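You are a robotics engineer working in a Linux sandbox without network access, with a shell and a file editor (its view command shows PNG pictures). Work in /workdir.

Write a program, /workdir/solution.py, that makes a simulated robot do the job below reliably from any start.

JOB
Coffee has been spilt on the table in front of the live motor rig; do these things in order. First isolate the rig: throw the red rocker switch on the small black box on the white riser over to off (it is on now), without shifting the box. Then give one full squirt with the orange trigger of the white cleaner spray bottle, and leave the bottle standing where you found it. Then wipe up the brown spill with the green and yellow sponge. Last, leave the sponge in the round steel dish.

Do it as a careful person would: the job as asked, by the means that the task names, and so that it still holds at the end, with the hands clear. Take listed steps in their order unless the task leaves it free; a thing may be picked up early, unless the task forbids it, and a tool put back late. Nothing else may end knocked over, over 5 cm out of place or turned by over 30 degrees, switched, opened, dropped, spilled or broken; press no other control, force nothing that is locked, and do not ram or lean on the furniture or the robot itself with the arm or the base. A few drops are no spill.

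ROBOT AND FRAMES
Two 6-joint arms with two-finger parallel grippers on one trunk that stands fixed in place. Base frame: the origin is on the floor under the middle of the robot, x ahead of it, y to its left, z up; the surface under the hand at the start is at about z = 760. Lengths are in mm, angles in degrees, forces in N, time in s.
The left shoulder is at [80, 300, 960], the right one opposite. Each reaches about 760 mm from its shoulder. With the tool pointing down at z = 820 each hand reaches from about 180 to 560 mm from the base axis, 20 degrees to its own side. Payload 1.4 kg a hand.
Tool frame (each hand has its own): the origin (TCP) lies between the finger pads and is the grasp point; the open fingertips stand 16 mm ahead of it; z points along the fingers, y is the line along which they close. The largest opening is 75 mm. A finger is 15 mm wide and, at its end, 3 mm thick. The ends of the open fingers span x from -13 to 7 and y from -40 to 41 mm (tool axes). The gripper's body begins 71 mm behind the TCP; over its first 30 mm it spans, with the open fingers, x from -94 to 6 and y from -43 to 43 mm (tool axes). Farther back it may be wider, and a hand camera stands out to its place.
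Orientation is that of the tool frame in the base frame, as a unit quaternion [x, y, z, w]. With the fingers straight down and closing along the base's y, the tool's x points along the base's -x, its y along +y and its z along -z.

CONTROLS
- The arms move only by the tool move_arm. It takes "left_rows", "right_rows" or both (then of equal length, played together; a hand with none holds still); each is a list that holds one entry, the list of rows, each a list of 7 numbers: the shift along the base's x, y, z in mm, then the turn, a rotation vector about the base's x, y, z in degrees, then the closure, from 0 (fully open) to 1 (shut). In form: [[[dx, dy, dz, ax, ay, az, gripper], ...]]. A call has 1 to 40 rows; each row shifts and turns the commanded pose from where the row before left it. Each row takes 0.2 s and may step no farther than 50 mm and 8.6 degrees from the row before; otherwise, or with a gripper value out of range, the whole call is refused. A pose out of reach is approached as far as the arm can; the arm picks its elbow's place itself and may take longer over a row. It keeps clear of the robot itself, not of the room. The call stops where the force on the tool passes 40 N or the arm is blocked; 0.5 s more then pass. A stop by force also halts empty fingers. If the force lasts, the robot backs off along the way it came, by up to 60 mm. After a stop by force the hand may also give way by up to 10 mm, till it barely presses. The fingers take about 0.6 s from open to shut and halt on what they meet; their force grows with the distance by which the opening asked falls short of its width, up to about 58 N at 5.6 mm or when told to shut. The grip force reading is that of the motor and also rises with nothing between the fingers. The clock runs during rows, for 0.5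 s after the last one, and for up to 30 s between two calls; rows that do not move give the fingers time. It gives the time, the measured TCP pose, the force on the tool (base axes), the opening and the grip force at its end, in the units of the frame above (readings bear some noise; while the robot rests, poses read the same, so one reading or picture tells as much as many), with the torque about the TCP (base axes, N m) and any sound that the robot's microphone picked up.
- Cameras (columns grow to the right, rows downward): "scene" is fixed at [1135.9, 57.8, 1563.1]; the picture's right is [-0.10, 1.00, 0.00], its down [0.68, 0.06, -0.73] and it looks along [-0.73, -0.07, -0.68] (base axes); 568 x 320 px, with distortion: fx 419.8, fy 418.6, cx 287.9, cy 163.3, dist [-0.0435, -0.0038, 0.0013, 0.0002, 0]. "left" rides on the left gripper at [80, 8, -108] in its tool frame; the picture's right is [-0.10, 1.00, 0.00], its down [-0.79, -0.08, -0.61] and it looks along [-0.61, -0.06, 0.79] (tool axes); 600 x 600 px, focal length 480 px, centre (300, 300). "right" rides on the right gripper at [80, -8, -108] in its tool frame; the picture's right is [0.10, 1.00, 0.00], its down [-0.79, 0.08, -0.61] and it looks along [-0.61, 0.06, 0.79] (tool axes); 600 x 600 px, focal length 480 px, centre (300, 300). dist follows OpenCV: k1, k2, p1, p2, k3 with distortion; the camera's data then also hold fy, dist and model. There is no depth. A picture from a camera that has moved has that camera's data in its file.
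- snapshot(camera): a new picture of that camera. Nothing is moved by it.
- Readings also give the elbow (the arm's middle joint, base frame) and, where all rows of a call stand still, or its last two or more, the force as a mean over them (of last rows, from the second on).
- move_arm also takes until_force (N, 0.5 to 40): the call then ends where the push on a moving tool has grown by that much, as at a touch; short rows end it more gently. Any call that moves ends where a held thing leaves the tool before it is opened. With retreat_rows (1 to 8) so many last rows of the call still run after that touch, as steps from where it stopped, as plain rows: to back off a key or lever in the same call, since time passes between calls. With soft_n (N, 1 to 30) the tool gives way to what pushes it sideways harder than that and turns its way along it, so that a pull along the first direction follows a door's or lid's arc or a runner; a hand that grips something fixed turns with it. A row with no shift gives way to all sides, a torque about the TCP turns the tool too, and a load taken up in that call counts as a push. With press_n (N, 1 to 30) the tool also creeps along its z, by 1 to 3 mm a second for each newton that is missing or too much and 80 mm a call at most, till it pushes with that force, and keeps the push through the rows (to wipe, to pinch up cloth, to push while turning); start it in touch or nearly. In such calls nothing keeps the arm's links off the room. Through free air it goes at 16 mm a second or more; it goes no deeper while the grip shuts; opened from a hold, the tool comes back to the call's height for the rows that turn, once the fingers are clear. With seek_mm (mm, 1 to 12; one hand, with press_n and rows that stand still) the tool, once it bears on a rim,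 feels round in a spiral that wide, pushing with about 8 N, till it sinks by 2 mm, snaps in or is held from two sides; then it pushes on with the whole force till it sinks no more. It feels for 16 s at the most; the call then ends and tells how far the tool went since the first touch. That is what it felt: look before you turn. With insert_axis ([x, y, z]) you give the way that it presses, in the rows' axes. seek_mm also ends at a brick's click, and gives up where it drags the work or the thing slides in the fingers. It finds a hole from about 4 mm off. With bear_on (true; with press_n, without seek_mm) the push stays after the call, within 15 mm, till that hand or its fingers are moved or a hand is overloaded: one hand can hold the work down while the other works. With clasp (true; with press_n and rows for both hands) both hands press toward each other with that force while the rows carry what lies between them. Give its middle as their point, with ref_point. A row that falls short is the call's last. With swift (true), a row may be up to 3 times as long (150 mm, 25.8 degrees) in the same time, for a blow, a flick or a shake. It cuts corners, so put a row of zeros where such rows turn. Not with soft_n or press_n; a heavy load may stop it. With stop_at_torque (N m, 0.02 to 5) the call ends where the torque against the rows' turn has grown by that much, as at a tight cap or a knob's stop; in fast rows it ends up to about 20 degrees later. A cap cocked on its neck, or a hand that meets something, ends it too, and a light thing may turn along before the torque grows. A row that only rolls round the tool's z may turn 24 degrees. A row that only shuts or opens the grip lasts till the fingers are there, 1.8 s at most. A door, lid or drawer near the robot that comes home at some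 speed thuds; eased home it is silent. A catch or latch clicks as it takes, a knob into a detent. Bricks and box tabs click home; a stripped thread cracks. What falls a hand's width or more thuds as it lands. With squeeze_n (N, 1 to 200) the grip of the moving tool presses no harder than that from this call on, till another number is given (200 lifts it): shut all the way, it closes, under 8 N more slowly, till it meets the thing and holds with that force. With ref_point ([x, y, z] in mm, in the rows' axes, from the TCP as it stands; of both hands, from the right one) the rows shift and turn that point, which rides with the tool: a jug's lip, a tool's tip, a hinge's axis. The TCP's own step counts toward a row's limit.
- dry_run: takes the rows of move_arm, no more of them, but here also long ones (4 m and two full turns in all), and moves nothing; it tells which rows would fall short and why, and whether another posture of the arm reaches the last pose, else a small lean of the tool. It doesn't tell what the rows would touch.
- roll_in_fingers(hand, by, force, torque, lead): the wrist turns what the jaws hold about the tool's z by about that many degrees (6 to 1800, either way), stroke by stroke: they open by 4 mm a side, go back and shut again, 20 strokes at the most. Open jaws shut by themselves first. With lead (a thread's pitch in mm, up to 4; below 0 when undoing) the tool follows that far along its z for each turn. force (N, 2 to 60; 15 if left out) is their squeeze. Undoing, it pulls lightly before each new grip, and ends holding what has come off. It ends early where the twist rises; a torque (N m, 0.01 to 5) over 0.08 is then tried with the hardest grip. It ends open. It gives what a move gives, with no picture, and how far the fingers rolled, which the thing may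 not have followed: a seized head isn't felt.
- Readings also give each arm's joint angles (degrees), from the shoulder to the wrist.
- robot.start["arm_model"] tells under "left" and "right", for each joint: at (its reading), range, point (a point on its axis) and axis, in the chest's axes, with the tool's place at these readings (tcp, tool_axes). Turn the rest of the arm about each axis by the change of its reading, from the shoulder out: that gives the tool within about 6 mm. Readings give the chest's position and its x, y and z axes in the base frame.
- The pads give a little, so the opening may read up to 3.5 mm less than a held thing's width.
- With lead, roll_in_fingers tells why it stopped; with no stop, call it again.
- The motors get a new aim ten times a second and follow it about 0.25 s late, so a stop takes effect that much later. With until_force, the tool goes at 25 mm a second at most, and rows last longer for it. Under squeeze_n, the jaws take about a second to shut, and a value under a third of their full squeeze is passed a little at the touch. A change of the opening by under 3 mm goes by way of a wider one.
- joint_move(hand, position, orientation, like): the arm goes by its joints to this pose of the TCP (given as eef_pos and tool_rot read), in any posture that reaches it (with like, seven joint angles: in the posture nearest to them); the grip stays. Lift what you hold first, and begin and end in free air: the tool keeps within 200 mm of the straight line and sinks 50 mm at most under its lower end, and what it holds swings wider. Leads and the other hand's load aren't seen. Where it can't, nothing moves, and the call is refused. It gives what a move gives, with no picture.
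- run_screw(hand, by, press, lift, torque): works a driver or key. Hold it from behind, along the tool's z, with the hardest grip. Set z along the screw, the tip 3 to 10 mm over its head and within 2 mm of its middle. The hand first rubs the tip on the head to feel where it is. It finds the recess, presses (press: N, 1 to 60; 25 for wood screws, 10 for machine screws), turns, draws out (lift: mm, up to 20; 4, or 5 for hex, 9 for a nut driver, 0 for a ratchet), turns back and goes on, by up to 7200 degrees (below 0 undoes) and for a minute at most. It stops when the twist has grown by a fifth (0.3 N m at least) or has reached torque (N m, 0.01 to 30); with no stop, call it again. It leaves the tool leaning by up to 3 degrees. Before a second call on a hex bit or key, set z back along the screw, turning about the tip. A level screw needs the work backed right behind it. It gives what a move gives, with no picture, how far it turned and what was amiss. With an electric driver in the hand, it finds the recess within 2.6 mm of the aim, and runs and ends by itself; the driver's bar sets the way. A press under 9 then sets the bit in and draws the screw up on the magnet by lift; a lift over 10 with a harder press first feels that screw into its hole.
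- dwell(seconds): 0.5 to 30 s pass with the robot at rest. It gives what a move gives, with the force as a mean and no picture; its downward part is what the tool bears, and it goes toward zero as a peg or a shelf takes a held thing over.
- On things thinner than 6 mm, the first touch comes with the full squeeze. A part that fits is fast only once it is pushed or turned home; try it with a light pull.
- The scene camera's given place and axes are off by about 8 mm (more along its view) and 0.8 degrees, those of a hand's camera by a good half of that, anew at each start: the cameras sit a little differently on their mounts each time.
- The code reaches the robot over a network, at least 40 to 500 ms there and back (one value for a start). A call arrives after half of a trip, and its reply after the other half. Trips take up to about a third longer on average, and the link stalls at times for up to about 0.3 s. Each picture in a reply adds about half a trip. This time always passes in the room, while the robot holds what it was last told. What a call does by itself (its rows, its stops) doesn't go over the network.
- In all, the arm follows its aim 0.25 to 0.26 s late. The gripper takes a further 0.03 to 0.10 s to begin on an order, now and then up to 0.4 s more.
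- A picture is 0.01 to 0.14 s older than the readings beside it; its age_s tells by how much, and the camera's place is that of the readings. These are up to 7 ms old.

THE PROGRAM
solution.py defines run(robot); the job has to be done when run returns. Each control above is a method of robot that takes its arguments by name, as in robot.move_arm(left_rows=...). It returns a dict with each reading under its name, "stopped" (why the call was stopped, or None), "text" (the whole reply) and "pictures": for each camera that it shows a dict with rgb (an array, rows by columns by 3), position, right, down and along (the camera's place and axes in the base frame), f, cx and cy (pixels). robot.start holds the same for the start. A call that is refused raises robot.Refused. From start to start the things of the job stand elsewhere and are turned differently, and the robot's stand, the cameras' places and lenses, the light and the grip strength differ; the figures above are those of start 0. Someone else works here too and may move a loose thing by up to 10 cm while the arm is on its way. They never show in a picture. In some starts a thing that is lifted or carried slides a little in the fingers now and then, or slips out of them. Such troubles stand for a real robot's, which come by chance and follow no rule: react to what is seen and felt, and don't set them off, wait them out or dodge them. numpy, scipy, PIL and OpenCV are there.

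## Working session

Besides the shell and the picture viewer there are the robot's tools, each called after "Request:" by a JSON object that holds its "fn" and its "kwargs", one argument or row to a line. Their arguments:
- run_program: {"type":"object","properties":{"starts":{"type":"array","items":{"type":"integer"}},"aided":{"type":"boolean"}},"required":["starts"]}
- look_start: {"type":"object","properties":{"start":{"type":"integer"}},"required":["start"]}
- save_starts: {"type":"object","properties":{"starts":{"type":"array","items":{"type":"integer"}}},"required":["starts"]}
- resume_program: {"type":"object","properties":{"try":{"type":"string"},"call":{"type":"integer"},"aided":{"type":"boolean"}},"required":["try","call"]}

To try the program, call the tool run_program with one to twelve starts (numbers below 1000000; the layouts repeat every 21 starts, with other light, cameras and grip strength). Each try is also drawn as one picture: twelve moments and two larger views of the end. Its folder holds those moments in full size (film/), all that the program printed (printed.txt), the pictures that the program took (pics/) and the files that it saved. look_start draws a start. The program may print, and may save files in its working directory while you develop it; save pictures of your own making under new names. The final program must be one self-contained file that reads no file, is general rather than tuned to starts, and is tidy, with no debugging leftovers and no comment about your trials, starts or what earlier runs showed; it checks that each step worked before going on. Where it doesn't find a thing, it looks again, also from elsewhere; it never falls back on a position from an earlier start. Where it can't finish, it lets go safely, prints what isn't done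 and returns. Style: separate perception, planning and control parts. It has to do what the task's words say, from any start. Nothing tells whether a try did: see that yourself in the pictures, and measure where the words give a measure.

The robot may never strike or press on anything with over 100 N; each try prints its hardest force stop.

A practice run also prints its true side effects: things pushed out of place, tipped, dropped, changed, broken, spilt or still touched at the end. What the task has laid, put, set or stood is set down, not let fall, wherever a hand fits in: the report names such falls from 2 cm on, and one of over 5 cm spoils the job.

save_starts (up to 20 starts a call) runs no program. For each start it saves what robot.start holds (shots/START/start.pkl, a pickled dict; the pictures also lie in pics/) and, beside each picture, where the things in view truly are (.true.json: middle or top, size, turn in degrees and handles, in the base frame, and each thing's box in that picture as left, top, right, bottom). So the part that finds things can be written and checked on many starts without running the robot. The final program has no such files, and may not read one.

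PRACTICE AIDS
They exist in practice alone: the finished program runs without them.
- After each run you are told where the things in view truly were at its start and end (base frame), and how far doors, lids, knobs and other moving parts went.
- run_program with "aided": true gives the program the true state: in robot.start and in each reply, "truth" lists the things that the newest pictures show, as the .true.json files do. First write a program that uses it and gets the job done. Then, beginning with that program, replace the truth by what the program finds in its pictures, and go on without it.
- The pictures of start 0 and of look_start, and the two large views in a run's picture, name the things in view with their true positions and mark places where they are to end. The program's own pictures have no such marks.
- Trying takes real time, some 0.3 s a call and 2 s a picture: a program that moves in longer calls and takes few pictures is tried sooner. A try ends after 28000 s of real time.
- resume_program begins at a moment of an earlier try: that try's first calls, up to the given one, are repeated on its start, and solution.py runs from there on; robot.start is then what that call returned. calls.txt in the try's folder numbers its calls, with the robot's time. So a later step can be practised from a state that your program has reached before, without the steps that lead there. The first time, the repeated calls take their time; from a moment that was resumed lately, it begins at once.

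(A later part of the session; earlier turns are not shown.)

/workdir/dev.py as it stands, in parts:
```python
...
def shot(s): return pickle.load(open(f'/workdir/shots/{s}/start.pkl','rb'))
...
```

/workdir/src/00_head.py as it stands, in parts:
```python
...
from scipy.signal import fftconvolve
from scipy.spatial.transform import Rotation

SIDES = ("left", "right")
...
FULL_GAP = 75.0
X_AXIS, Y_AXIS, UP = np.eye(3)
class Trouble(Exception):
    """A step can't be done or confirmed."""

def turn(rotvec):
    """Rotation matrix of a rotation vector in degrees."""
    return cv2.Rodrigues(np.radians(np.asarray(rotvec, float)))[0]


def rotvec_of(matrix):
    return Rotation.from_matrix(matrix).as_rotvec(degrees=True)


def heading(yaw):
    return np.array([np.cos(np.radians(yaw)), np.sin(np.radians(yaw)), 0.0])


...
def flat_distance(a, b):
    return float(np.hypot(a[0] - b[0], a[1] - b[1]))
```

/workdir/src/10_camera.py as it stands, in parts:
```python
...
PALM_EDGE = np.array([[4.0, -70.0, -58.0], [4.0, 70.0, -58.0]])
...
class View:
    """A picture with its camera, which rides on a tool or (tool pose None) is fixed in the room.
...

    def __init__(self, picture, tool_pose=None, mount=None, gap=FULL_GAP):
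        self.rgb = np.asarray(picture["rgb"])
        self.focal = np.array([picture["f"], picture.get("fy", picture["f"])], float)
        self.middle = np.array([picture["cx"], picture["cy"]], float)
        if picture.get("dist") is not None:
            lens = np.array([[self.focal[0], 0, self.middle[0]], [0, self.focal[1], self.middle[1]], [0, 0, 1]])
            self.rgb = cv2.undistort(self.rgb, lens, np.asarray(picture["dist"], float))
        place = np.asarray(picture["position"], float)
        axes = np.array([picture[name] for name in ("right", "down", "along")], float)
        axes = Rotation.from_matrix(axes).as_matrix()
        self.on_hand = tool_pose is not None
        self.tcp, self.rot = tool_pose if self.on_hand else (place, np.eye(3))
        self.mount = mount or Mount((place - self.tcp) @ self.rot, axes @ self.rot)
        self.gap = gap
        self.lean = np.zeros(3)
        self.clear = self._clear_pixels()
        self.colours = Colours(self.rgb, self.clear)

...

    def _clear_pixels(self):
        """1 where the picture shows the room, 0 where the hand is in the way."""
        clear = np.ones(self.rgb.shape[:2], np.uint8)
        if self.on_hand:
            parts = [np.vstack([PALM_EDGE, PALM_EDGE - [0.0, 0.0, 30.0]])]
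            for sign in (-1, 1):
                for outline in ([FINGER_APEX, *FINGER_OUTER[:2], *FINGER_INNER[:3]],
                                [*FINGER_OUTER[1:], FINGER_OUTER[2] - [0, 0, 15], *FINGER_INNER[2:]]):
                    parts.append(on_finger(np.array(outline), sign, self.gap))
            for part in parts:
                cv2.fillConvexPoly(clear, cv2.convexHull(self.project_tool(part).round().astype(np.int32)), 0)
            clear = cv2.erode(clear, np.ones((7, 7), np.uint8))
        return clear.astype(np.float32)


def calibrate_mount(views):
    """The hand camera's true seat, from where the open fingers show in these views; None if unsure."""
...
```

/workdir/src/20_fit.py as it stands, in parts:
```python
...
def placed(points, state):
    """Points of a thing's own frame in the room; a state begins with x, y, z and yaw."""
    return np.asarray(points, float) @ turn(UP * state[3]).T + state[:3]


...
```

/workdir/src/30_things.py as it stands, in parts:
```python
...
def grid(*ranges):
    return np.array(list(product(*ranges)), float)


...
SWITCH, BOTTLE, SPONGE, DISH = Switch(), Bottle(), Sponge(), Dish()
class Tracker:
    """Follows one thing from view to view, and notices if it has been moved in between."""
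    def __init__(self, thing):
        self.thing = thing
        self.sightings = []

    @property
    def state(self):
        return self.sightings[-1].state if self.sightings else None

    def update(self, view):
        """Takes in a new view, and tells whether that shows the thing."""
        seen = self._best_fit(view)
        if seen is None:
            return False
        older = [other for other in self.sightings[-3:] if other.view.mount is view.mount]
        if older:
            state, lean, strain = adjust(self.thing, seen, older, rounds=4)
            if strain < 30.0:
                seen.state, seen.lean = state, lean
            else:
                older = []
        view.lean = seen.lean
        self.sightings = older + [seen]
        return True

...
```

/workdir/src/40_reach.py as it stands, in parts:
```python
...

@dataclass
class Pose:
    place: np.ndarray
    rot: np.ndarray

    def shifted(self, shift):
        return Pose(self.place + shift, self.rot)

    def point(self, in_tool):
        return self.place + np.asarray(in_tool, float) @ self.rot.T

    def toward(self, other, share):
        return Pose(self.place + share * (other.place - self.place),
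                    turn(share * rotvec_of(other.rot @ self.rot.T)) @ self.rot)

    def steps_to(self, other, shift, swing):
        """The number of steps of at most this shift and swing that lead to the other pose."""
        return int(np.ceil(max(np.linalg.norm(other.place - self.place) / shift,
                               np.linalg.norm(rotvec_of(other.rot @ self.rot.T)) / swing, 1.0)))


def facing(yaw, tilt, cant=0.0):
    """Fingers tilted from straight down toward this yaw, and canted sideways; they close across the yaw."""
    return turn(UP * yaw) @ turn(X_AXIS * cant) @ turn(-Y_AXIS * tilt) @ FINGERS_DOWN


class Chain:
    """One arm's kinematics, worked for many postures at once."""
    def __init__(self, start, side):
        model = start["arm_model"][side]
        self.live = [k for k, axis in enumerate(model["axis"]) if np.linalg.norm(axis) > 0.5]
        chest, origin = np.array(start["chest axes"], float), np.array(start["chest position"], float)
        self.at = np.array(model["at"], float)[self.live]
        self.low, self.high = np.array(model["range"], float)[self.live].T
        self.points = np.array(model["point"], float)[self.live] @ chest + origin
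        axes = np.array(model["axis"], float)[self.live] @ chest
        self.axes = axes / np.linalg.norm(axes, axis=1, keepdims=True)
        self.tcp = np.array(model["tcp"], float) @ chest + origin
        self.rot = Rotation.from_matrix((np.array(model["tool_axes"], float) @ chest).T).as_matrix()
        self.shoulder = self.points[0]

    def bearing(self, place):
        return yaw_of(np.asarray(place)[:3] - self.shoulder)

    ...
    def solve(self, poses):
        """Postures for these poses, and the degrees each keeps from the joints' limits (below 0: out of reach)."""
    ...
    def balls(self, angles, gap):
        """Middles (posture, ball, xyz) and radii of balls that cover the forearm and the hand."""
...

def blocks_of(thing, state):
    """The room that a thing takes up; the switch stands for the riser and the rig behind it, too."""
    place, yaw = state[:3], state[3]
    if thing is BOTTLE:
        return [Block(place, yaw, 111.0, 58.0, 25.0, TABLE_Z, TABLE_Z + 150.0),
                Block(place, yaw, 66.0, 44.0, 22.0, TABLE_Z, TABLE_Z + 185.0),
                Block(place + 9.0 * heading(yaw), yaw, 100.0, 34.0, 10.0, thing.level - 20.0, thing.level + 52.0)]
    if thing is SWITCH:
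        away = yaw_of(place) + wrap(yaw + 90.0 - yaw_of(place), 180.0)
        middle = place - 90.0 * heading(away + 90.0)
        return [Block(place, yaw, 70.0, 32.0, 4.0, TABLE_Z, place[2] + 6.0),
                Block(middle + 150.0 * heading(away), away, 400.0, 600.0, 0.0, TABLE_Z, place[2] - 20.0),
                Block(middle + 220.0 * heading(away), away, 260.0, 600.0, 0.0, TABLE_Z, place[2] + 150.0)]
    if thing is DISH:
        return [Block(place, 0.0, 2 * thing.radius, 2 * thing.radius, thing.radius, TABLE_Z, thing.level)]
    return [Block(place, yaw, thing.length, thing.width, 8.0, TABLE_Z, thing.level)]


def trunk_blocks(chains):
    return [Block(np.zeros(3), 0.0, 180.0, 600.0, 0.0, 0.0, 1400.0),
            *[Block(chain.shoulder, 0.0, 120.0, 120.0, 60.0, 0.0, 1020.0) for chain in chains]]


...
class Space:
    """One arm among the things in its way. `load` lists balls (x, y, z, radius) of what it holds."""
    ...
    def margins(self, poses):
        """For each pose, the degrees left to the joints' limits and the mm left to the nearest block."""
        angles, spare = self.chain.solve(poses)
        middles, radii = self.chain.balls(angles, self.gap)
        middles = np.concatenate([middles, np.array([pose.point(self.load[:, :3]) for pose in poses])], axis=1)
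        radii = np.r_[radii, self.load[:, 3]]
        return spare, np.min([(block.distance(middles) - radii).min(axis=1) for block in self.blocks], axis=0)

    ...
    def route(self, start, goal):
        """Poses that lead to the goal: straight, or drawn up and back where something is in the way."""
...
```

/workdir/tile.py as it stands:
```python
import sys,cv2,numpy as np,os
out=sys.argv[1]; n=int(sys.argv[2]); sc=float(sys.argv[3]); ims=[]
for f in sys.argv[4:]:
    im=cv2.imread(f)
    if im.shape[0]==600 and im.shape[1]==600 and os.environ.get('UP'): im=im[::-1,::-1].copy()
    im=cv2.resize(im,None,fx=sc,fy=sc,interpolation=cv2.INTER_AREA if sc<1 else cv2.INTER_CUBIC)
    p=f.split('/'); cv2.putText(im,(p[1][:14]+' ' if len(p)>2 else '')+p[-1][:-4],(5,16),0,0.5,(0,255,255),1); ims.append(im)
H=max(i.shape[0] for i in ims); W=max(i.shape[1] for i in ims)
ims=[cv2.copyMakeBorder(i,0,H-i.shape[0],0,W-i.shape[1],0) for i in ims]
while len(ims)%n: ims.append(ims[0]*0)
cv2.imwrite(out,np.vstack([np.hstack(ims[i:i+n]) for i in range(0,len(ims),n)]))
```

```bash
cd /workdir; python3 - <<'E'
s=open('src/40_reach.py').read()
s=s.replace('''def blocks_of(thing, state):''','''@dataclass
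class Balls:
    """The other arm, as something to keep off."""
    middles: np.ndarray
    radii: np.ndarray

    def distance(self, points):
        return (cdist(points.reshape(-1, 3), self.middles) - self.radii).min(axis=1).reshape(points.shape[:-1])


def blocks_of(thing, state):''')
s=s.replace('''    def toward(self, other, share):''','''    def on(self, state):
        """This pose, given in a thing's own frame, in the room."""
        return Pose(placed(self.place, state), turn(UP * state[3]) @ self.rot)

    def toward(self, other, share):''')
open('src/40_reach.py','w').write(s)
s=open('src/10_camera.py').read()
s=s.replace("def __init__(self, picture, tool_pose=None, mount=None, gap=FULL_GAP):","def __init__(self, picture, tool_pose=None, mount=None, gap=FULL_GAP, held=None):")
s=s.replace("self.clear = self._clear_pixels()","self.clear = self._clear_pixels(held)").replace("def _clear_pixels(self):","def _clear_pixels(self, held):")
s=s.replace("0 where the hand is in the way","0 where the hand or what it holds (corner points) is in the way")
s=s.replace("            parts = [np.vstack([PALM_EDGE, PALM_EDGE - [0.0, 0.0, 30.0]])]\n","            parts = [np.vstack([PALM_EDGE, PALM_EDGE - [0.0, 0.0, 30.0]])] + ([] if held is None else [held])\n")
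open('src/10_camera.py','w').write(s)
E
sed -i 's/^from scipy.spatial.transform import Rotation/from scipy.spatial.distance import cdist\nfrom scipy.spatial.transform import Rotation/' src/00_head.py
cat > src/50_plans.py <<'E'


# ======================================================================================
# Planning: the poses for each step
# ======================================================================================

# The edge of the shut fingertips that comes down first when they are tilted, in the tool frame.
FINGERTIP = np.array([5.5, 0.0, 16.0])
ROCKER_LEVER = 8.5
# Where the fingers take the spray head, in its own frame: across the collar and the trigger, clear of the head.
TRIGGER_GRIP = np.array([15.0, 0.0, -13.0])
SPONGE_GRIP_DEPTH = 9.0
SPONGE_HELD_Z = SPONGE.level - SPONGE_GRIP_DEPTH
CARRY_LIFT = 22.0


@dataclass
class Plan:
    """Poses for one arm, how well they suit it (below 0: not at all), and the tilt of its fingers."""
    side: str
    poses: list
    score: float
    tilt: float = 0.0


def choose(space, options, state=(0.0, 0.0, 0.0, 0.0)):
    """The best of these options; each is (poses in the frame of a thing in this state, cost, tilt)."""
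    ease = space.ease([[pose.on(state) for pose in poses] for poses, _, _ in options])
    scores = np.where(ease > 0.0, ease * np.exp([-cost for _, cost, _ in options]), ease)
    poses, _, tilt = options[int(np.argmax(scores))]
    return Plan(space.chain.side, poses, float(scores.max()), tilt)


def park_pose(chain):
    return Pose(np.array([260.0, chain.shoulder[1], 1000.0]), facing(0.0, 8.0))


def lookouts(chain, tall):
    """Poses from which a hand sees the table, or (tall) what stands high over it; the likeliest first."""
    inward = -np.sign(chain.shoulder[1])
    if tall:
        stands = [(310, 80, 1070, 8, 52), (330, 150, 1070, 25, 48), (310, 0, 1090, -8, 55), (320, 170, 1090, 5, 40),
                  (310, 110, 1090, 45, 55), (300, 0, 1090, -30, 55)]
    else:
        stands = [(270, 170, 1040, 20, 15), (250, 40, 1010, 0, 0), (290, 40, 1060, 0, 25), (250, 200, 1010, 35, 0),
                  (260, -60, 1020, -20, 8), (330, 230, 1070, 35, 25)]
    return [Pose(np.array([x, chain.shoulder[1] + inward * y, z]), facing(inward * yaw, tilt))
            for x, y, z, yaw, tilt in stands]


def plan_look(space, mount, point, distance):
    """A pose that has this point in the part of the picture that the fingers leave free."""
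    sight = mount.place + distance * turn(-Y_AXIS * 21.0) @ UP
    options = []
    for swing, tilt, farther in product(range(-45, 46, 15), range(0, 46, 5), (0.0, 60.0)):
        rot = facing(space.chain.bearing(point) + swing, tilt)
        options.append(([Pose(point - rot @ (sight + farther * UP), rot)],
                        0.004 * abs(swing) + 0.008 * abs(tilt - 20) + 0.004 * farther, tilt))
    return choose(space, options)


def rocker_spot(end):
    """The top of the rocker's raised end, where it is pressed, in the switch's own frame."""
    return np.array([end * ROCKER_LEVER, 0.0, 7.4])


def plan_press(space, switch, end):
    """Stations on the way to the rocker, the last with the fingertips just over its raised end."""
    options = []
    for swing, tilt in product(range(-30, 31, 10), range(25, 71, 5)):
        yaw = space.chain.bearing(switch) + swing - switch[3]
        rot = facing(yaw, tilt)
        touch = Pose(rocker_spot(end) - rot @ FINGERTIP, rot)
        poses = [touch.shifted(up * UP - back * heading(yaw)) for up, back in ((80, 90), (48, 35), (22, 0), (7, 0))]
        options.append((poses, 0.012 * abs(tilt - 35) + 0.004 * abs(swing), tilt))
    return choose(space, options, switch)


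def plan_squeeze(space, bottle):
    """Stations on the way to the spray head, the last with the open fingers beside its collar and trigger."""
    options = []
    for yaw, swing, tilt, slack in product((-90, 90), (-10, 0, 10), (90, 85, 80, 75), (0, 12, 25)):
        ahead = heading(yaw + swing)
        grip = Pose(TRIGGER_GRIP - 9.0 * ahead - 0.2 * (90 - tilt) * UP, facing(yaw + swing, tilt))
        far = Pose(grip.place - (100.0 - slack) * ahead + slack * UP, facing(yaw + swing, tilt - slack))
        options.append(([far, grip.shifted(-50.0 * ahead), grip.shifted(-26.0 * ahead), grip],
                        0.03 * (90 - tilt) + 0.03 * abs(swing) + 0.003 * slack, tilt))
    return choose(space, options, bottle)


def held_sponge(tilt, points):
    """Points given from the middle of the sponge's top, in the frame of the tool that holds it at this tilt."""
    return (np.asarray(points, float) + SPONGE_GRIP_DEPTH * UP) @ facing(0.0, tilt)


def sponge_load(tilt):
    middles = held_sponge(tilt, grid((-28.0, 0.0, 28.0), (-14.0, 14.0), (-SPONGE.height / 2,)))
    return np.c_[middles, np.full(len(middles), 18.0)]


def plan_grasp(space, sponge, tilt):
    """Stations on the way down to the sponge, the last with the open fingers beside its long sides."""
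    options = []
    for yaw, cant in product((0, 180), (-20, -10, 0, 10, 20)):
        grip = Pose(-SPONGE_GRIP_DEPTH * UP, facing(yaw, tilt, cant))
        poses = [grip.shifted(up * UP - back * heading(yaw)) for up, back in ((100, 35), (48, 8), (0, 0))]
        options.append((poses, 0.04 * abs(cant), tilt))
    return choose(space, options, sponge)


def plan_wipe(space, spill, tilt, margin):
    """The ends of strokes to and fro in lanes over the spill, the sponge's long side leading."""
    options = []
    for swing, overrun in product(range(-60, 61, 10), (margin, margin - 15.0, margin - 30.0)):
        yaw = space.chain.bearing(spill.middle) + swing
        frame = turn(UP * yaw)
        (near, right, _), (far, left, _) = (spill.outline @ frame).min(axis=0), (spill.outline @ frame).max(axis=0)
        reach = max((far - near) / 2 + margin - 0.35 * SPONGE.length, 8.0)
        lanes = (near + far) / 2 + np.linspace(-reach, reach, 2 + int(reach // 25.0))
        ends = (right - overrun, left + overrun)[::-int(np.sign(space.chain.shoulder[1]))]
        poses = [Pose(frame @ [lane, ends[k], SPONGE_HELD_Z], facing(yaw, tilt)) for lane in lanes for k in (0, 1, 0)]
        options.append((poses, 0.005 * abs(swing) + 0.015 * (margin - overrun), tilt))
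    return choose(space, options)


def plan_stand_off(space, spill, tilt):
    """A pose with the sponge just over the table, out of the other hand's view of the spill."""
    options = []
    for swing, distance in product(range(-60, 61, 15), (150.0, 190.0)):
        place = spill.middle - distance * heading(space.chain.bearing(spill.middle) + swing)
        place[2] = SPONGE_HELD_Z + CARRY_LIFT
        options.append(([Pose(place, facing(space.chain.bearing(place), tilt))], 0.003 * abs(swing), tilt))
    return choose(space, options)


def plan_set_down(space, dish, tilt):
    """Poses with the sponge beside the dish, over it and on its floor, in the dish's own frame."""
    options = []
    for swing, lean in product(range(-60, 61, 15), (0, 8, 16)):
        yaw = space.chain.bearing(dish) + swing - dish[3]
        rot = facing(yaw, tilt + lean)
        floor = Pose((SPONGE_HELD_Z + 2.0 - DISH.level) * UP, rot)
        over = floor.shifted((DISH.height + 14.0 + 0.8 * lean) * UP)
        options.append(([over, floor], 0.004 * abs(swing) + 0.04 * lean, tilt))
    return choose(space, options, dish)
E
sed -i 's/        model = start\["arm_model"\]\[side\]/        self.side = side\n        model = start["arm_model"][side]/' src/40_reach.py
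cat > src/60_control.py <<'E'


# ======================================================================================
# Control
# ======================================================================================

FAST, SLOW = 36.0, 8.0
SWING = 7.5
MOST_ROWS = 40


class Arm:
    """One arm with its hand and camera. `readings` is shared by both arms and always holds the newest."""

    def __init__(self, robot, readings, side):
        self.robot, self.readings, self.side = robot, readings, side
        self.chain = Chain(robot.start, side)
        self.closure = 0.0
        self.lean = np.zeros(3)
        self.held_tilt = None
        first = View(robot.start["pictures"][side], self._read_pose())
        self.mount = calibrate_mount([first])
        self.calibrated = self.mount is not None
        self.mount = self.mount or first.mount

    def _read_pose(self):
        return (np.array(self.readings[f"{self.side}_eef_pos"], float),
                Rotation.from_quat(self.readings[f"{self.side}_tool_rot"]).as_matrix())

    @property
    def pose(self):
        """The tool's pose as read, turned by the lean that its camera has shown."""
        place, rot = self._read_pose()
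        return Pose(place, turn(self.lean) @ rot)

    @property
    def gap(self):
        return float(self.readings[f"{self.side}_finger_gap"])

    def outline(self):
        angles = np.array(self.readings[f"{self.side}_joint angles"], float)[self.chain.live]
        middles, radii = self.chain.balls(angles[None], self.gap)
        return Balls(middles[0], radii)

    def look(self):
        picture = self.robot.snapshot(camera=self.side)["pictures"][self.side]
        if not self.calibrated and self.gap > FULL_GAP - 2.0:
            mount = calibrate_mount([View(picture, self._read_pose())])
            self.mount, self.calibrated = mount or self.mount, mount is not None
        held = None
        if self.held_tilt is not None:
            held = held_sponge(self.held_tilt, grid((-54, 54), (-36, 36), (5.0, -SPONGE.height - 4.0)))
        view = View(picture, self._read_pose(), self.mount, self.gap, held)
        view.lean = self.lean
        return view

    def send(self, steps, **options):
        """Plays (shift, turn) steps, and gives the last reply; it ends at a call that was stopped."""
        rows = [[*map(float, shift), *map(float, swing), self.closure] for shift, swing in steps]
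        for first in range(0, len(rows), MOST_ROWS):
            reply = self.robot.move_arm(**{f"{self.side}_rows": [rows[first:first + MOST_ROWS]]}, **options)
            self.readings.update(reply)
            if reply["stopped"]:
                break
        return reply

    def shift(self, shift, pace=SLOW, **options):
        """Shifts the commanded pose, wherever the tool has got to."""
        count = max(1, int(np.ceil(np.linalg.norm(shift) / pace)))
        return self.send([(np.asarray(shift) / count, np.zeros(3))] * count, **options)

    def follow(self, poses, pace=FAST):
        """Goes through these poses in straight lines."""
        steps = []
        for here, there in zip([self.pose] + poses, poses):
            count = here.steps_to(there, pace, SWING)
            steps += [((there.place - here.place) / count, rotvec_of(there.rot @ here.rot.T) / count)] * count
        reply = self.send(steps)
        if reply["stopped"]:
            raise Blocked(f"the {self.side} arm was stopped: {reply['stopped']}")

    def settle(self, pose, tolerance=1.5, pace=SLOW, tries=4):
        """Goes to a pose and makes up for what the soft joints leave; gives the distance that remains."""
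        for _ in range(tries):
            self.follow([pose], pace)
            if np.linalg.norm(self.pose.place - pose.place) < tolerance:
                break
        return float(np.linalg.norm(self.pose.place - pose.place))

    def grip(self, closure, force=200.0, shift=(0.0, 0.0, 0.0)):
        self.closure = closure
        still = (np.zeros(3), np.zeros(3))
        return self.send([(np.asarray(shift) / 4, np.zeros(3))] * 4 + [still] * 4, squeeze_n=force)
E
python3 - <<'E'
s=open('/workdir/src/00_head.py').read()
s=s.replace('''def turn(rotvec):''','''class Blocked(Trouble):
    """A move was stopped before its end."""


def turn(rotvec):''')
open('/workdir/src/00_head.py','w').write(s)
E
cat > src/70_job.py <<'E'


# ======================================================================================
# The job
# ======================================================================================

class Job:
    def __init__(self, robot):
        readings = dict(robot.start)
        self.arms = {side: Arm(robot, readings, side) for side in SIDES}
        self.trackers = {thing: Tracker(thing) for thing in (SWITCH, BOTTLE, SPONGE, DISH)}

    # ---- getting about ----

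    def state(self, thing):
        return self.trackers[thing].state

    def other(self, arm):
        return next(other for other in self.arms.values() if other is not arm)

    def space(self, arm, without=(), tilt=None):
        """The arm among all that is known to be in its way, but for these things; with a tilt, it holds the sponge."""
        tilt = arm.held_tilt if tilt is None else tilt
        blocks = trunk_blocks([each.chain for each in self.arms.values()]) + [self.other(arm).outline()]
        for thing, tracker in self.trackers.items():
            if tracker.state is not None and not (thing is SPONGE and tilt is not None):
                blocks += blocks_of(thing, tracker.state)[(2 if thing is SWITCH else 9) if thing in without else 0:]
        return Space(arm.chain, blocks) if tilt is None else Space(arm.chain, blocks, 45.0, sponge_load(tilt))

    def travel(self, arm, pose, without=()):
        arm.follow(self.space(arm, without).route(arm.pose, pose))

    def park(self, arm):
        if np.linalg.norm(arm.pose.place - park_pose(arm.chain).place) > 25.0:
            self.travel(arm, park_pose(arm.chain))

    def withdraw(self):
        """Draws both hands back from where they stand, before anything is known of the room."""
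        for arm in self.arms.values():
            park = park_pose(arm.chain)
            back = Pose(np.array([park.place[0] + 20.0, arm.pose.place[1], arm.pose.place[2] + 30.0]), arm.pose.rot)
            arm.follow([back, park])

    # ---- finding things ----

    def note(self, arm, view, thing):
        seen = self.trackers[thing].update(view)
        if seen:
            arm.lean = view.lean
        return seen

    def search(self, things, sides):
        """Looks from one place after another until all these things have been seen afresh."""
        missing = list(things)
        for side in sides:
            arm = self.arms[side]
            self.park(self.other(arm))
            for pose in lookouts(arm.chain, tall=things[0] in (SWITCH, BOTTLE)):
                if self.space(arm).ease([[pose]])[0] > 0.0:
                    self.travel(arm, pose)
                    view = arm.look()
                    missing = [thing for thing in missing if not self.note(arm, view, thing)]
                    if not missing:
                        return
        raise Trouble(f"the {missing[0].name} can't be found")

    def close_in(self, thing, make_plan, sides, last_station):
        """Brings a hand to a thing, looking at each station; it plans anew if the thing isn't where it was."""
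        for _ in range(5):
            plan = max((make_plan(self.arms[side]) for side in sides), key=lambda plan: plan.score)
            if plan.score < 0.0:
                raise Trouble(f"the {thing.name} is out of reach")
            arm = self.arms[plan.side]
            self.park(self.other(arm))
            for k, station in enumerate(plan.poses[:last_station + 1]):
                expected = self.state(thing)
                if k == 0:
                    self.travel(arm, station.on(expected))
                else:
                    arm.settle(station.on(expected), 4.0, 2 * SLOW, 2)
                seen = self.note(arm, arm.look(), thing)
                found = self.state(thing)
                if not seen or flat_distance(found, expected) > (45.0 if k == 0 else 18.0):
                    break
            else:
                return arm, plan
            arm.follow([pose.on(expected) for pose in plan.poses[k::-1]])
            if not seen and not self.note(arm, arm.look(), thing):
                self.search([thing], [arm.side, self.other(arm).side])
        raise Trouble(f"the hand can't get to the {thing.name}")

    # ---- the switch ----

    def isolate_rig(self):
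        self.search([BOTTLE, SWITCH], ("right", "left"))
        self.press_rocker()

    def press_rocker(self):
        end = np.sign(self.state(SWITCH)[4])
        for force in (4.0, 6.0, 8.0):
            arm, plan = self.close_in(
                SWITCH, lambda arm: plan_press(self.space(arm, [SWITCH]), self.state(SWITCH), end), SIDES, 1)
            arm.grip(1.0, 20.0)
            for station in plan.poses[2:]:
                arm.settle(station.on(self.state(SWITCH)), 1.2)
                self.note(arm, arm.look(), SWITCH)
            switch = self.state(SWITCH)
            arm.settle(plan.poses[-1].on(switch), 1.2)
            self.push_down(arm, placed(rocker_spot(end), switch), force)
            arm.follow([plan.poses[1].on(switch)], 2 * SLOW)
            arm.grip(0.0)
            self.trackers[SWITCH].forget_views()
            seen = self.note(arm, arm.look(), SWITCH)
            arm.follow([plan.poses[0].on(switch)])
            if seen and end * self.state(SWITCH)[4] < -4.0:
                return
        raise Trouble("the rocker doesn't go over")

    @staticmethod
    def push_down(arm, spot, force):
        """Presses the fingertips straight down on a spot, keeping them from sliding, and lifts them again."""
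        give = arm.chain.give(arm.pose) @ UP
        sent = np.zeros(3)
        free = (spot - arm.pose.point(FINGERTIP))[2] * UP
        for step in [free] + [-give * 0.7] * int(force / 0.7):
            off = (spot - arm.pose.point(FINGERTIP)) * [1.0, 1.0, 0.0]
            step = step + 0.8 * off
            reply = arm.shift(step)
            sent += step
            if reply["stopped"] or reply.get("heard") or (spot - arm.pose.point(FINGERTIP))[2] > 12.0:
                break
        arm.shift(-sent + 10.0 * UP, 2 * SLOW)

    # ---- the bottle ----

    def squirt(self):
        arm, plan = self.close_in(
            BOTTLE, lambda arm: plan_squeeze(self.space(arm, [BOTTLE]), self.state(BOTTLE)), SIDES, 2)
        arm.settle(plan.poses[2].on(self.state(BOTTLE)), 1.5)
        self.note(arm, arm.look(), BOTTLE)
        bottle = self.state(BOTTLE)
        arm.settle(plan.poses[-1].on(bottle), 1.5, 5.0)
        arm.look()
        toward_collar = -6.0 * heading(bottle[3])
        reply = arm.grip(1.0, 35.0, toward_collar)
        gap = arm.gap
        arm.look()
        arm.grip(0.0, 35.0, -toward_collar)
        arm.follow([plan.poses[1].on(bottle)], SLOW)
        arm.follow([plan.poses[0].on(bottle)])
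        self.note(arm, arm.look(), BOTTLE)
        self.park(arm)


def run(robot):
    job = Job(robot)
    job.withdraw()
    job.isolate_rig()
    job.squirt()
E
python3 - <<'E'
s=open('/workdir/src/30_things.py').read()
s=s.replace('''        self.sightings = []

    @property''','''        self.sightings = []
        self.unchanged = True

    @property''')
s=s.replace('''    def update(self, view):''','''    def forget_views(self):
        """The thing has been handled, so the views so far tell no more than where to look for it."""
        self.unchanged = False

    def update(self, view):''')
s=s.replace("if other.view.mount is view.mount]","if self.unchanged and other.view.mount is view.mount]")
s=s.replace("        self.sightings = older + [seen]\n","        self.sightings, self.unchanged = older + [seen], True\n")
open('/workdir/src/30_things.py','w').write(s)
E
cat > dbg.py <<'E'


# ---- development logging (not part of the final program) ----
import pickle as _pickle, traceback as _tb, time as _time
np.set_printoptions(precision=1, suppress=True, linewidth=200)
_LOG=[]; _T={}; _OUT=open('trace.txt','w')
def _p(*a): print(*a,file=_OUT); _OUT.flush()
class _Spy:
    def __init__(s,r): s.r=r; s.start=r.start; s.Refused=r.Refused; s.n=0
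    def _note(s,rep,kind,kw):
        s.n+=1; _LOG.append((kind,rep))
        for t in rep.get('truth',[]): _T[t['name']]=t
    def move_arm(s,**kw):
        h='left' if 'left_rows' in kw else 'right'; rows=np.array(kw[h+'_rows'][0])
        who='<'.join(f.name for f in _tb.extract_stack()[-3:-6:-1])
        try: rep=s.r.move_arm(**kw)
        except s.Refused as e: _p('REFUSED',who,e); raise
        s._note(rep,'move',kw)
        extra={k:v for k,v in rep.items() if not k.startswith(('left_','right_','chest')) and k not in('t','text','truth','pictures') and v is not None}
        tr=''.join(f" {n[:3]}={_T[n]['now']}" for n in ('red motor switch','kitchen cleaner spray trigger') if n in _T and 'truth' in rep)
        _p(f"{s.n} t{rep['t']:.0f} {h[0]} {who} n{len(rows)} d{rows[:,:3].sum(0)} -> {np.array(rep[h+'_eef_pos'])} F{np.array(rep[h+'_wrist_force']).round()} gap {rep[h+'_finger_gap']}/{rep[h+'_grip_force']}{tr}",extra or '')
        return rep
    def snapshot(s,**kw):
        rep=s.r.snapshot(**kw); s._note(rep,'snap',kw); _p(f"{s.n} snap {kw['camera']}"); return rep
    def __getattr__(s,k): return getattr(s.r,k)
_upd=Tracker.update
def _update(self,view):
    ok=_upd(self,view); n={'switch':'red motor switch','bottle':'kitchen cleaner spray','sponge':'sponge','dish':'steel parts dish'}[self.thing.name]
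    r=self.sightings[-1] if ok else None
    _p('   ',self.thing.name,*((r.state,f'sup {r.support:.2f} whole {r.whole:.2f} n{len(self.sightings)} lean',r.lean) if ok else ('NOT SEEN',)),*(('true',_T[n]['centre'],_T[n].get('now',_T[n].get('yaw',''))) if n in _T else ()))
    return ok
Tracker.update=_update
_run=run
def run(robot):
    try: _run(_Spy(robot))
    except Exception: _p(_tb.format_exc()); print(_tb.format_exc()[-600:])
    finally: _pickle.dump((robot.start,_LOG),open('log.pkl','wb'))
E
cat > build.sh <<'E'
#!/bin/bash
cd /workdir
python3 - "$@" <<'P'
import glob,sys
s='\n\n\n'.join(open(f).read().strip('\n') for f in sorted(glob.glob('src/*.py')))+'\n'
if 'dbg' in sys.argv: s+=open('dbg.py').read()
open('solution.py','w').write(s); compile(s,'solution.py','exec'); print(s.count('\n'),'lines')
P
E
chmod +x build.sh; ./build.sh dbg
```

```text
1275 lines
```

Request:
{"fn": "run_program", "kwargs": {
  "starts": [1],
  "aided": true
}}

```text
start 1: the program ran to its end; ended at 4 s after 2 calls; force stops 0; side effects: sponge was laid on the spill, not wiped over it; picture: runs/009_start1/film.png
truly, at the start (base frame, mm): red motor switch middle [638.0, -60.0, 878.0], turned to 12.0 degrees (shut -12.0, open 12.0); kitchen cleaner spray trigger middle [500.0, -201.0, 985.0], turned to -0.0 degrees (shut 0.0, open 20.0); sponge middle [323.0, 134.0, 776.0]; steel parts dish middle [393.0, 315.0, 781.0], turned 179.0 degrees; kitchen cleaner spray middle [500.0, -237.0, 895.0], turned -90.0 degrees; orange cell tester middle [620.0, 500.0, 775.0], turned -90.0 degrees; marker pen middle [700.0, 410.0, 769.0], turned -10.0 degrees; red battery lead middle [693.0, 100.0, 880.0]; red supply lead middle [650.0, -200.0, 861.0]; black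 test lead middle [669.0, -293.0, 871.0]; white sensor cable middle [711.0, -347.0, 872.0]; black switch box middle [638.0, -60.0, 865.0], turned -90.0 degrees; black crocodile clip middle [717.0, -245.0, 886.0], turned -90.0 degrees; red crocodile clip middle [759.0, 72.0, 963.0], turned -85.0 degrees; yellow battery cell middle [790.0, 461.0, 771.0], turned 0.0 degrees; yellow pointer middle [737.0, -190.0, 901.0], turned to 97.0 degrees (shut 0.0, open 140.0)
truly, at the end (base frame, mm): red motor switch middle [638.0, -60.0, 878.0], turned to 12.0 degrees (shut -12.0, open 12.0); sponge middle [323.0, 134.0, 776.0]; steel parts dish middle [393.0, 315.0, 781.0], turned 179.0 degrees; kitchen cleaner spray middle [500.0, -237.0, 895.0], turned -90.0 degrees; red supply lead middle [650.0, -200.0, 861.0]; black test lead middle [669.0, -293.0, 871.0]
truly, parts that move: red motor switch turns from -12 (shut) to 12 (open) degrees: 12 at the start, 12 to 12 on the way, 12 at the end; kitchen cleaner spray trigger turns from 0 (shut) to 20 (open) degrees: -0 at the start, -0 to -0 on the way, -0 at the end; yellow pointer turns from 0 (shut) to 140 (open) degrees: 97 at the start, 97 to 97 on the way, 97 at the end
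Traceback (most recent call last):
  File "solution.py", line 1273, in run
    try: _run(_Spy(robot))
         ~~~~^^^^^^^^^^^^^
  File "solution.py", line 1237, in run
    job.isolate_rig()
    ~~~~~~~~~~~~~~~^^
  File "solution.py", line 1174, in isolate_rig
    self.search([BOTTLE, SWITCH], ("right", "left"))
    ~~~~~~~~~~~^^^^^^^^^^^^^^^^^^^^^^^^^^^^^^^^^^^^^
  File "solution.py", line 1144, in search
    raise Trouble(f"the {missing[0].name} can't be found")
<run_path>.Trouble: the bottle can't be found
```

```bash
cd /workdir; wc -l src/*; cat > t3.py <<'E'
from dev import *
s0=shot(1); ch={h:Chain(s0,h) for h in SIDES}
for h in SIDES:
  sp=Space(ch[h],trunk_blocks(ch.values()))
  for P in (lookouts(ch[h],True),lookouts(ch[h],False),[park_pose(ch[h])]):
    print(*sp.margins(P)); 
  a,_=ch[h].solve(lookouts(ch[h],True)); print(a); m,r=ch[h].balls(a,75); print(m[0,:8]); print([ (b.distance(m)-r).argmin(axis=1) for b in sp.blocks])
E
python3 t3.py
```

```text
   56 src/00_head.py
  171 src/10_camera.py
  150 src/20_fit.py
  217 src/30_things.py
   38 src/35_spill.py
  207 src/40_reach.py
  145 src/50_plans.py
   93 src/60_control.py
  159 src/70_job.py
 1236 total
[44.1 45.6 41.9 25.5 41.6 30.8] [-43.3 -39.9 -38.8 -49.8 -38.8 -39.6]
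[12.2  5.3 16.3  4.7  9.5 17. ] [-24.9 -31.7 -42.2  16.1 -32.1   9.9]
[13.6] [-38.1]
[[ 24.  -36.1 121.2  43.9 102.6  10. ]
 [ 30.8 -23.3 113.   42.4  94.3   3.9]
 [  6.3 -40.  119.7  46.1 101.7   8.3]
 [ 41.2 -10.8  94.2  62.5 112.3  29.3]
 [ 10.4 -31.9 115.9  46.4  62.3 -21.6]
 [ 21.1 -34.  115.   57.2 129.6  35.4]]
[[ -20.1  335.7 1189.3]
 [  14.8  320.1 1202.2]
 [  49.8  304.5 1215.1]
 [  84.7  288.9 1227.9]
 [ 119.7  273.3 1240.8]
 [ 154.6  257.7 1253.7]
 [ 229.8  224.3 1237.7]
 [ 194.6  244.2 1219.5]]
[array([3, 1, 3, 0, 2, 3]), array([16, 16, 16, 16, 16, 16]), array([19, 19, 16, 16, 18, 16])]
[44.  45.5 41.9 25.5 41.6 30.8] [-43.2 -39.9 -38.8 -49.8 -38.8 -39.6]
[12.2  5.3 16.3  4.7  9.5 17. ] [-24.9 -31.6 -42.2  16.2 -32.1  10. ]
[13.6] [-38.]
[[ 24.  -36.1 121.2  44.  102.6  10. ]
 [ 30.8 -23.3 113.   42.5  94.3   3.9]
 [  6.3 -39.9 119.7  46.1 101.7   8.3]
 [ 41.2 -10.8  94.2  62.5 112.3  29.2]
 [ 10.4 -31.9 115.9  46.4  62.3 -21.6]
 [ 21.1 -34.  115.   57.2 129.6  35.4]]
[[ -20.1 -335.6 1189.4]
 [  14.9 -320.1 1202.2]
 [  49.8 -304.5 1215.1]
 [  84.8 -289.  1228. ]
 [ 119.7 -273.4 1240.9]
 [ 154.7 -257.8 1253.7]
 [ 229.8 -224.4 1237.7]
 [ 194.7 -244.2 1219.5]]
[array([3, 1, 3, 0, 2, 3]), array([23, 23, 16, 16, 22, 16]), array([16, 16, 16, 16, 16, 16])]
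```

```bash
cd /workdir; sed -i 's/180.0, 600.0, 0.0, 0.0, 1400.0)/180.0, 600.0, 0.0, 0.0, 1020.0)/' src/40_reach.py; python3 t3.py | head -3; ./build.sh dbg
```

```text
[44.1 45.6 41.9 25.5 41.6 30.8] [ 52.7  94.   52.2 107.   80.1  69.9]
[12.2  5.3 16.3  4.7  9.5 17. ] [100.4  84.9  88.1 106.3  80.9 149.6]
[13.6] [58.9]
1275 lines
```

Request:
{"fn": "run_program", "kwargs": {
  "starts": [1],
  "aided": true
}}

```text
start 1: the program ran to its end; ended at 66 s after 50 calls; force stops 0; side effects: sponge was laid on the spill, not wiped over it; picture: runs/010_start1/film.png
truly, at the start (base frame, mm): red motor switch middle [638.0, -60.0, 878.0], turned to 12.0 degrees (shut -12.0, open 12.0); kitchen cleaner spray trigger middle [500.0, -201.0, 985.0], turned to -0.0 degrees (shut 0.0, open 20.0); sponge middle [323.0, 134.0, 776.0]; steel parts dish middle [393.0, 315.0, 781.0], turned 179.0 degrees; kitchen cleaner spray middle [500.0, -237.0, 895.0], turned -90.0 degrees; orange cell tester middle [620.0, 500.0, 775.0], turned -90.0 degrees; marker pen middle [700.0, 410.0, 769.0], turned -10.0 degrees; red battery lead middle [693.0, 100.0, 880.0]; red supply lead middle [650.0, -200.0, 861.0]; black test lead middle [669.0, -293.0, 871.0]; white sensor cable middle [711.0, -347.0, 872.0]; black switch box middle [638.0, -60.0, 865.0], turned -90.0 degrees; black crocodile clip middle [717.0, -245.0, 886.0], turned -90.0 degrees; red crocodile clip middle [759.0, 72.0, 963.0], turned -85.0 degrees; yellow battery cell middle [790.0, 461.0, 771.0], turned 0.0 degrees; yellow pointer middle [737.0, -190.0, 901.0], turned to 97.0 degrees (shut 0.0, open 140.0)
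truly, at the end (base frame, mm): red motor switch middle [638.0, -60.0, 878.0], turned to -12.0 degrees (shut -12.0, open 12.0); kitchen cleaner spray trigger middle [495.0, -203.0, 985.0], turned to -0.0 degrees (shut 0.0, open 20.0); sponge middle [323.0, 134.0, 776.0]; steel parts dish middle [393.0, 315.0, 781.0], turned 179.0 degrees; kitchen cleaner spray middle [498.0, -240.0, 895.0], turned -86.0 degrees; red supply lead middle [650.0, -200.0, 861.0]; black test lead middle [669.0, -293.0, 871.0]
truly, parts that move: red motor switch turns from -12 (shut) to 12 (open) degrees: 12 at the start, -12 to 12 on the way, -12 at the end; kitchen cleaner spray trigger turns from 0 (shut) to 20 (open) degrees: -0 at the start, -0 to 20 on the way, -0 at the end; yellow pointer turns from 0 (shut) to 140 (open) degrees: 97 at the start, 97 to 97 on the way, 97 at the end
```

```bash
cd /workdir; cat runs/010_start1/trace.txt | cut -c1-210
```

```text
1 t2 l follow<withdraw<run n7 d[-136.6    1.5  115. ] -> [257.6 300.3 996.5] F[ 1.  1. -4.] gap 75.1/0.0 red=12.0 kit=-0.0 {"left joints allow a turn about the tool's z of": [130.0, -130.0]}
2 t4 r follow<withdraw<run n5 d[-46.2   2.1 115.5] -> [ 261.4 -301.2  997. ] F[-2.  0. -3.] gap 75.2/0.0 red=12.0 kit=-0.0 {"right joints allow a turn about the tool's z of": [130.0, -130.0]}
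3 t6 r follow<travel<search n7 d[48.6 81.2 73. ] -> [ 307.4 -219.8 1073.9] F[2. 0. 4.] gap 75.2/0.1 red=12.0 kit=-0.0 {"right joints allow a turn about the tool's z of": [110.0, -140.0]}
4 snap right
    bottle [ 500.7 -240.6  976.1   91.3] sup 0.81 whole 1.00 n1 lean [3.4 0.9 0. ] true [500.0, -237.0, 895.0] -90.0
    switch [642.  -52.5 873.5  89.7   8.4] sup 0.79 whole 1.00 n1 lean [4.9 0.7 0.1] true [638.0, -60.0, 878.0] 12.0
5 t10 r follow<travel<close_in n10 d[245.  137.7 -97.8] -> [549.6 -85.2 974.1] F[-6. -3. -2.] gap 75.2/0.2 red=12.0 kit=-0.0 {"right joints allow a turn about the tool's z of": [120.0, -120.0]}
6 snap right
    switch [641.6 -51.1 878.9  89.3   9.5] sup 0.81 whole 1.00 n2 lean [ 4.9 -0.1  0.2] true [638.0, -60.0, 878.0] 12.0
7 t12 r follow<settle<close_in n5 d[ 53.   26.2 -24.6] -> [605.9 -57.4 955. ] F[-13.  -6.  -3.] gap 75.2/0.0 red=12.0 kit=-0.0 {"right joints allow a turn about the tool's z of": [120.0, -120.0]}
8 t12 r follow<settle<close_in n1 d[-3.3 -1.6 -5.5] -> [603.8 -57.7 952. ] F[-7. -4. -2.] gap 75.2/0.1 red=12.0 kit=-0.0 {"right joints allow a turn about the tool's z of": [120.0, -120.0]}
9 snap right
    switch [640.2 -53.8 878.2  88.2   9.7] sup 0.68 whole 0.99 n3 lean [ 4.7 -0.1 -0.4] true [638.0, -60.0, 878.0] 12.0
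10 t20 r grip<press_rocker<isolate_rig n8 d[0. 0. 0.] -> [603.6 -57.5 951.7] F[-4. -3. -0.] gap 0.1/0.0 red=12.0 kit=-0.0 {"right joints allow a turn about the tool's z of": [120.0, -120.0]}
11 t22 r follow<settle<press_rocker n6 d[ 30.    9.5 -28.9] -> [632.  -46.5 922. ] F[1. 1. 0.] gap 0.1/0.0 red=12.0 kit=-0.0 {"right joints allow a turn about the tool's z of": [120.0, -120.0]}
12 t23 r follow<settle<press_rocker n1 d[ 1.6 -1.5  0.8] -> [633.6 -46.6 917.9] F[-2. -1.  0.] gap 0.1/0.1 red=12.0 kit=-0.0 {"right joints allow a turn about the tool's z of": [120.0, -120.0]}
13 t24 r follow<settle<press_rocker n1 d[ 0.  -1.4  4.9] -> [632.7 -48.6 917.5] F[-11.  -5.  -3.] gap 0.1/0.1 red=12.0 kit=-0.0 {"right joints allow a turn about the tool's z of": [120.0, -120.0]}
14 t24 r follow<settle<press_rocker n1 d[0.9 0.6 5.3] -> [634.8 -48.4 924.1] F[-5. -2. -2.] gap 0.1/0.0 red=12.0 kit=-0.0 {"right joints allow a turn about the tool's z of": [120.0, -120.0]}
15 snap right
    switch [639.4 -57.3 878.4  86.3  10. ] sup 0.74 whole 1.00 n4 lean [ 4.7 -0.1 -2.6] true [638.0, -60.0, 878.0] 12.0
16 t26 r follow<settle<press_rocker n3 d[ -1.8  -3.  -16.1] -> [632.2 -51.4 902.3] F[8. 4. 1.] gap 0.1/0.1 red=11.9 kit=-0.0 {"right joints allow a turn about the tool's z of": [120.0, -120.0]}
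17 t27 r follow<settle<press_rocker n1 d[0.8 0.  5.7] -> [632.1 -51.5 904.8] F[ 6.  4. -1.] gap 0.1/0.1 red=11.9 kit=-0.0 {"right joints allow a turn about the tool's z of": [120.0, -120.0]}
18 t28 r follow<settle<press_rocker n1 d[0.9 0.1 3.2] -> [632.9 -51.7 907. ] F[-8. -3. -3.] gap 0.1/0.1 red=11.9 kit=-0.0 {"right joints allow a turn about the tool's z of": [120.0, -120.0]}
19 snap right
    switch [638.6 -58.  878.6  84.8   9.8] sup 0.63 whole 1.00 n4 lean [ 4.8 -0.2 -3.6] true [638.0, -60.0, 878.0] 11.9
20 t29 r follow<settle<press_rocker n1 d[-0.6 -0.2  1.2] -> [633.  -52.  908.4] F[ 3.  0. -1.] gap 0.1/0.0 red=11.9 kit=-0.0 {"right joints allow a turn about the tool's z of": [120.0, -120.0]}
21 t30 r shift<push_down<press_rocker n1 d[-0.6  0.1 -7.2] -> [632.4 -52.2 905.2] F[13.  6.  2.] gap 0.1/0.0 red=11.9 kit=-0.0 {"right joints allow a turn about the tool's z of": [120.0, -120.0]}
22 t31 r shift<push_down<press_rocker n1 d[-2.9 -0.9 -5.9] -> [630.2 -53.3 901.2] F[8. 4. 1.] gap 0.1/0.1 red=11.6 kit=-0.0 {"right joints allow a turn about the tool's z of": [120.0, -120.0]}
23 t32 r shift<push_down<press_rocker n1 d[-1.1 -0.  -5.9] -> [631.1 -52.3 899.4] F[12.  6.  2.] gap 0.2/0.1 red=0.4 kit=-0.0 {"right joints allow a turn about the tool's z of": [120.0, -120.0]}
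24 t33 r shift<push_down<press_rocker n1 d[-2.  -0.9 -5.9] -> [631.9 -51.9 898.2] F[9. 5. 2.] gap 0.1/0.1 red=-12.0 kit=-0.0 {"right joints allow a turn about the tool's z of": [120.0, -120.0], 'heard': 'click'
25 t34 r shift<push_down<press_rocker n3 d[ 6.5  1.6 34.9] -> [633.5 -51.6 939.3] F[-1. -0.  0.] gap 0.1/0.1 red=-12.0 kit=-0.0 {"right joints allow a turn about the tool's z of": [120.0, -120.0]}
26 t36 r follow<press_rocker<isolate_rig n3 d[-34.4 -11.2   9.9] -> [601.3 -64.1 935.2] F[-4. -2. -2.] gap 0.1/0.1 red=-12.0 kit=-0.0 {"right joints allow a turn about the tool's z of": [120.0, -120.0]}
27 t38 r grip<press_rocker<isolate_rig n8 d[0. 0. 0.] -> [601.3 -64.6 935.3] F[4. 2. 0.] gap 74.8/0.0 red=-12.0 kit=-0.0 {"right joints allow a turn about the tool's z of": [120.0, -120.0]}
28 snap right
    switch [637.3 -58.  879.9  83.9 -11.5] sup 0.77 whole 1.00 n1 lean [ 4.4  0.5 -3.6] true [638.0, -60.0, 878.0] -12.0
29 t40 r follow<press_rocker<isolate_rig n3 d[-54.5 -15.3  45.9] -> [544.5 -79.1 982.1] F[ 3. -1.  0.] gap 74.8/0.1 red=-12.0 kit=-0.0 {"right joints allow a turn about the tool's z of": [120.0, -120.0]}
30 t44 r follow<travel<close_in n14 d[-141.1 -148.7   -7. ] -> [ 405.  -226.3  983. ] F[2. 1. 2.] gap 74.8/0.0 red=-12.0 kit=-0.0 {"right joints allow a turn about the tool's z of": [120.0, -120.0]}
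31 snap right
    bottle [ 504.1 -243.   975.7   88.2] sup 0.62 whole 1.00 n2 lean [4.1 1.2 0.1] true [500.0, -237.0, 895.0] -90.0
32 t46 r follow<settle<close_in n3 d[ 40.6   0.1 -20.3] -> [ 445.8 -225.6  962. ] F[-1.  1.  4.] gap 74.8/0.0 red=-12.0 kit=-0.0 {"right joints allow a turn about the tool's z of": [70.0, -70.0]}
33 snap right
    bottle [ 503.2 -243.1  976.4   88.9] sup 0.67 whole 1.00 n3 lean [3.3 0.5 0.2] true [500.0, -237.0, 895.0] -90.0
34 t47 r follow<settle<close_in n2 d[22.7 -1.9  1.4] -> [ 465.5 -230.7  963.7] F[-3. -1.  2.] gap 74.8/0.1 red=-12.0 kit=-0.0 {"right joints allow a turn about the tool's z of": [80.0, -90.0]}
35 t48 r follow<settle<close_in n1 d[ 3.   3.2 -0.3] -> [ 469.  -227.9  963. ] F[-6. -1.  3.] gap 74.8/0.0 red=-12.0 kit=-0.0 {"right joints allow a turn about the tool's z of": [80.0, -90.0]}
36 snap right
    bottle [ 503.2 -241.4  976.7   89.8] sup 0.64 whole 1.00 n4 lean [3.3 0.2 1.3] true [500.0, -237.0, 895.0] -90.0
37 t49 r follow<settle<squirt n1 d[-0.7  1.6  0.7] -> [ 468.7 -226.4  962.3] F[-1. -1.  1.] gap 74.8/0.1 red=-12.0 kit=-0.0 {"right joints allow a turn about the tool's z of": [80.0, -90.0]}
38 snap right
    bottle [ 503.5 -237.5  976.7   92.5] sup 0.61 whole 1.00 n4 lean [3.3 0.4 4. ] true [500.0, -237.0, 895.0] -90.0
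39 t52 r follow<settle<squirt n6 d[25.1  3.5  1.4] -> [ 492.  -221.1  963.8] F[-4. -0.  1.] gap 74.8/0.1 red=-12.0 kit=-0.0 {"right joints allow a turn about the tool's z of": [100.0, -110.0]}
40 t53 r follow<settle<squirt n1 d[ 1.8 -1.8 -0.1] -> [ 494.1 -222.2  961.9] F[-4. -0.  1.] gap 74.8/0.2 red=-12.0 kit=-0.0 {"right joints allow a turn about the tool's z of": [100.0, -110.0]}
41 t54 r follow<settle<squirt n1 d[-0.3 -0.7  1.8] -> [ 494.5 -222.8  961.7] F[ 1.  1. -0.] gap 74.8/0.0 red=-12.0 kit=-0.0 {"right joints allow a turn about the tool's z of": [100.0, -110.0]}
42 t54 r follow<settle<squirt n1 d[-0.7 -0.1  2. ] -> [ 494.5 -222.1  961.7] F[-1.  1.  2.] gap 74.7/0.2 red=-12.0 kit=-0.0 {"right joints allow a turn about the tool's z of": [100.0, -110.0]}
43 snap right
44 t57 r grip<squirt<run n8 d[ 0.3 -6.   0. ] -> [ 494.9 -229.2  960.4] F[2. 1. 0.] gap 52.5/33.0 red=-12.0 kit=20.0 {"right joints allow a turn about the tool's z of": [100.0, -110.0], 'heard': 'click'}
45 snap right
46 t60 r grip<squirt<run n8 d[-0.3  6.   0. ] -> [ 494.5 -224.9  961.2] F[-1. -1. -0.] gap 74.7/0.0 red=-12.0 kit=-0.0 {"right joints allow a turn about the tool's z of": [100.0, -110.0]}
47 t62 r follow<squirt<run n7 d[-50.6  -0.2   2.5] -> [ 447.6 -224.   967.9] F[ 3. -0. -4.] gap 74.7/0.1 red=-12.0 kit=-0.0 {"right joints allow a turn about the tool's z of": [80.0, -80.0]}
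48 t63 r follow<squirt<run n2 d[-41.7  -2.7   7.8] -> [ 403.7 -230.1  971.1] F[ 0. -1. -5.] gap 74.7/0.0 red=-12.0 kit=-0.0 {"right joints allow a turn about the tool's z of": [110.0, -120.0]}
49 snap right
    bottle [ 502.2 -239.   977.1   93.3] sup 0.63 whole 1.00 n4 lean [3.6 0.6 3. ] true [498.0, -240.0, 895.0] -86.0
50 t66 r follow<travel<park n10 d[-143.7  -69.9   28.9] -> [ 258.  -295.9 1003.2] F[-4.  0. -2.] gap 74.7/0.1 red=-12.0 kit=-0.0 {"right joints allow a turn about the tool's z of": [120.0, -130.0]}
```

```bash
cd /workdir; ls runs/010_start1/pics | grep png | tr '\n' ' '; UP=1 python3 tile.py mine/t.png 4 0.62 runs/010_start1/pics/0{09,15,19,28,38,43,45,49}_right.png
```

```text
000_left.png 000_right.png 000_scene.png 005_right.png 007_right.png 011_right.png 018_right.png 023_right.png 034_right.png 038_right.png 040_right.png 043_right.png 046_right.png 052_right.png 054_right.png 059_right.png [ WARN:0@0.008] global loadsave.cpp:275 findDecoder imread_('runs/010_start1/pics/009_right.png'): can't open/read file: check file path/integrity
Traceback (most recent call last):
  File "/workdir/tile.py", line 5, in <module>
    if im.shape[0]==600 and im.shape[1]==600 and os.environ.get('UP'): im=im[::-1,::-1].copy()
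       ^^^^^^^^
AttributeError: 'NoneType' object has no attribute 'shape'
```

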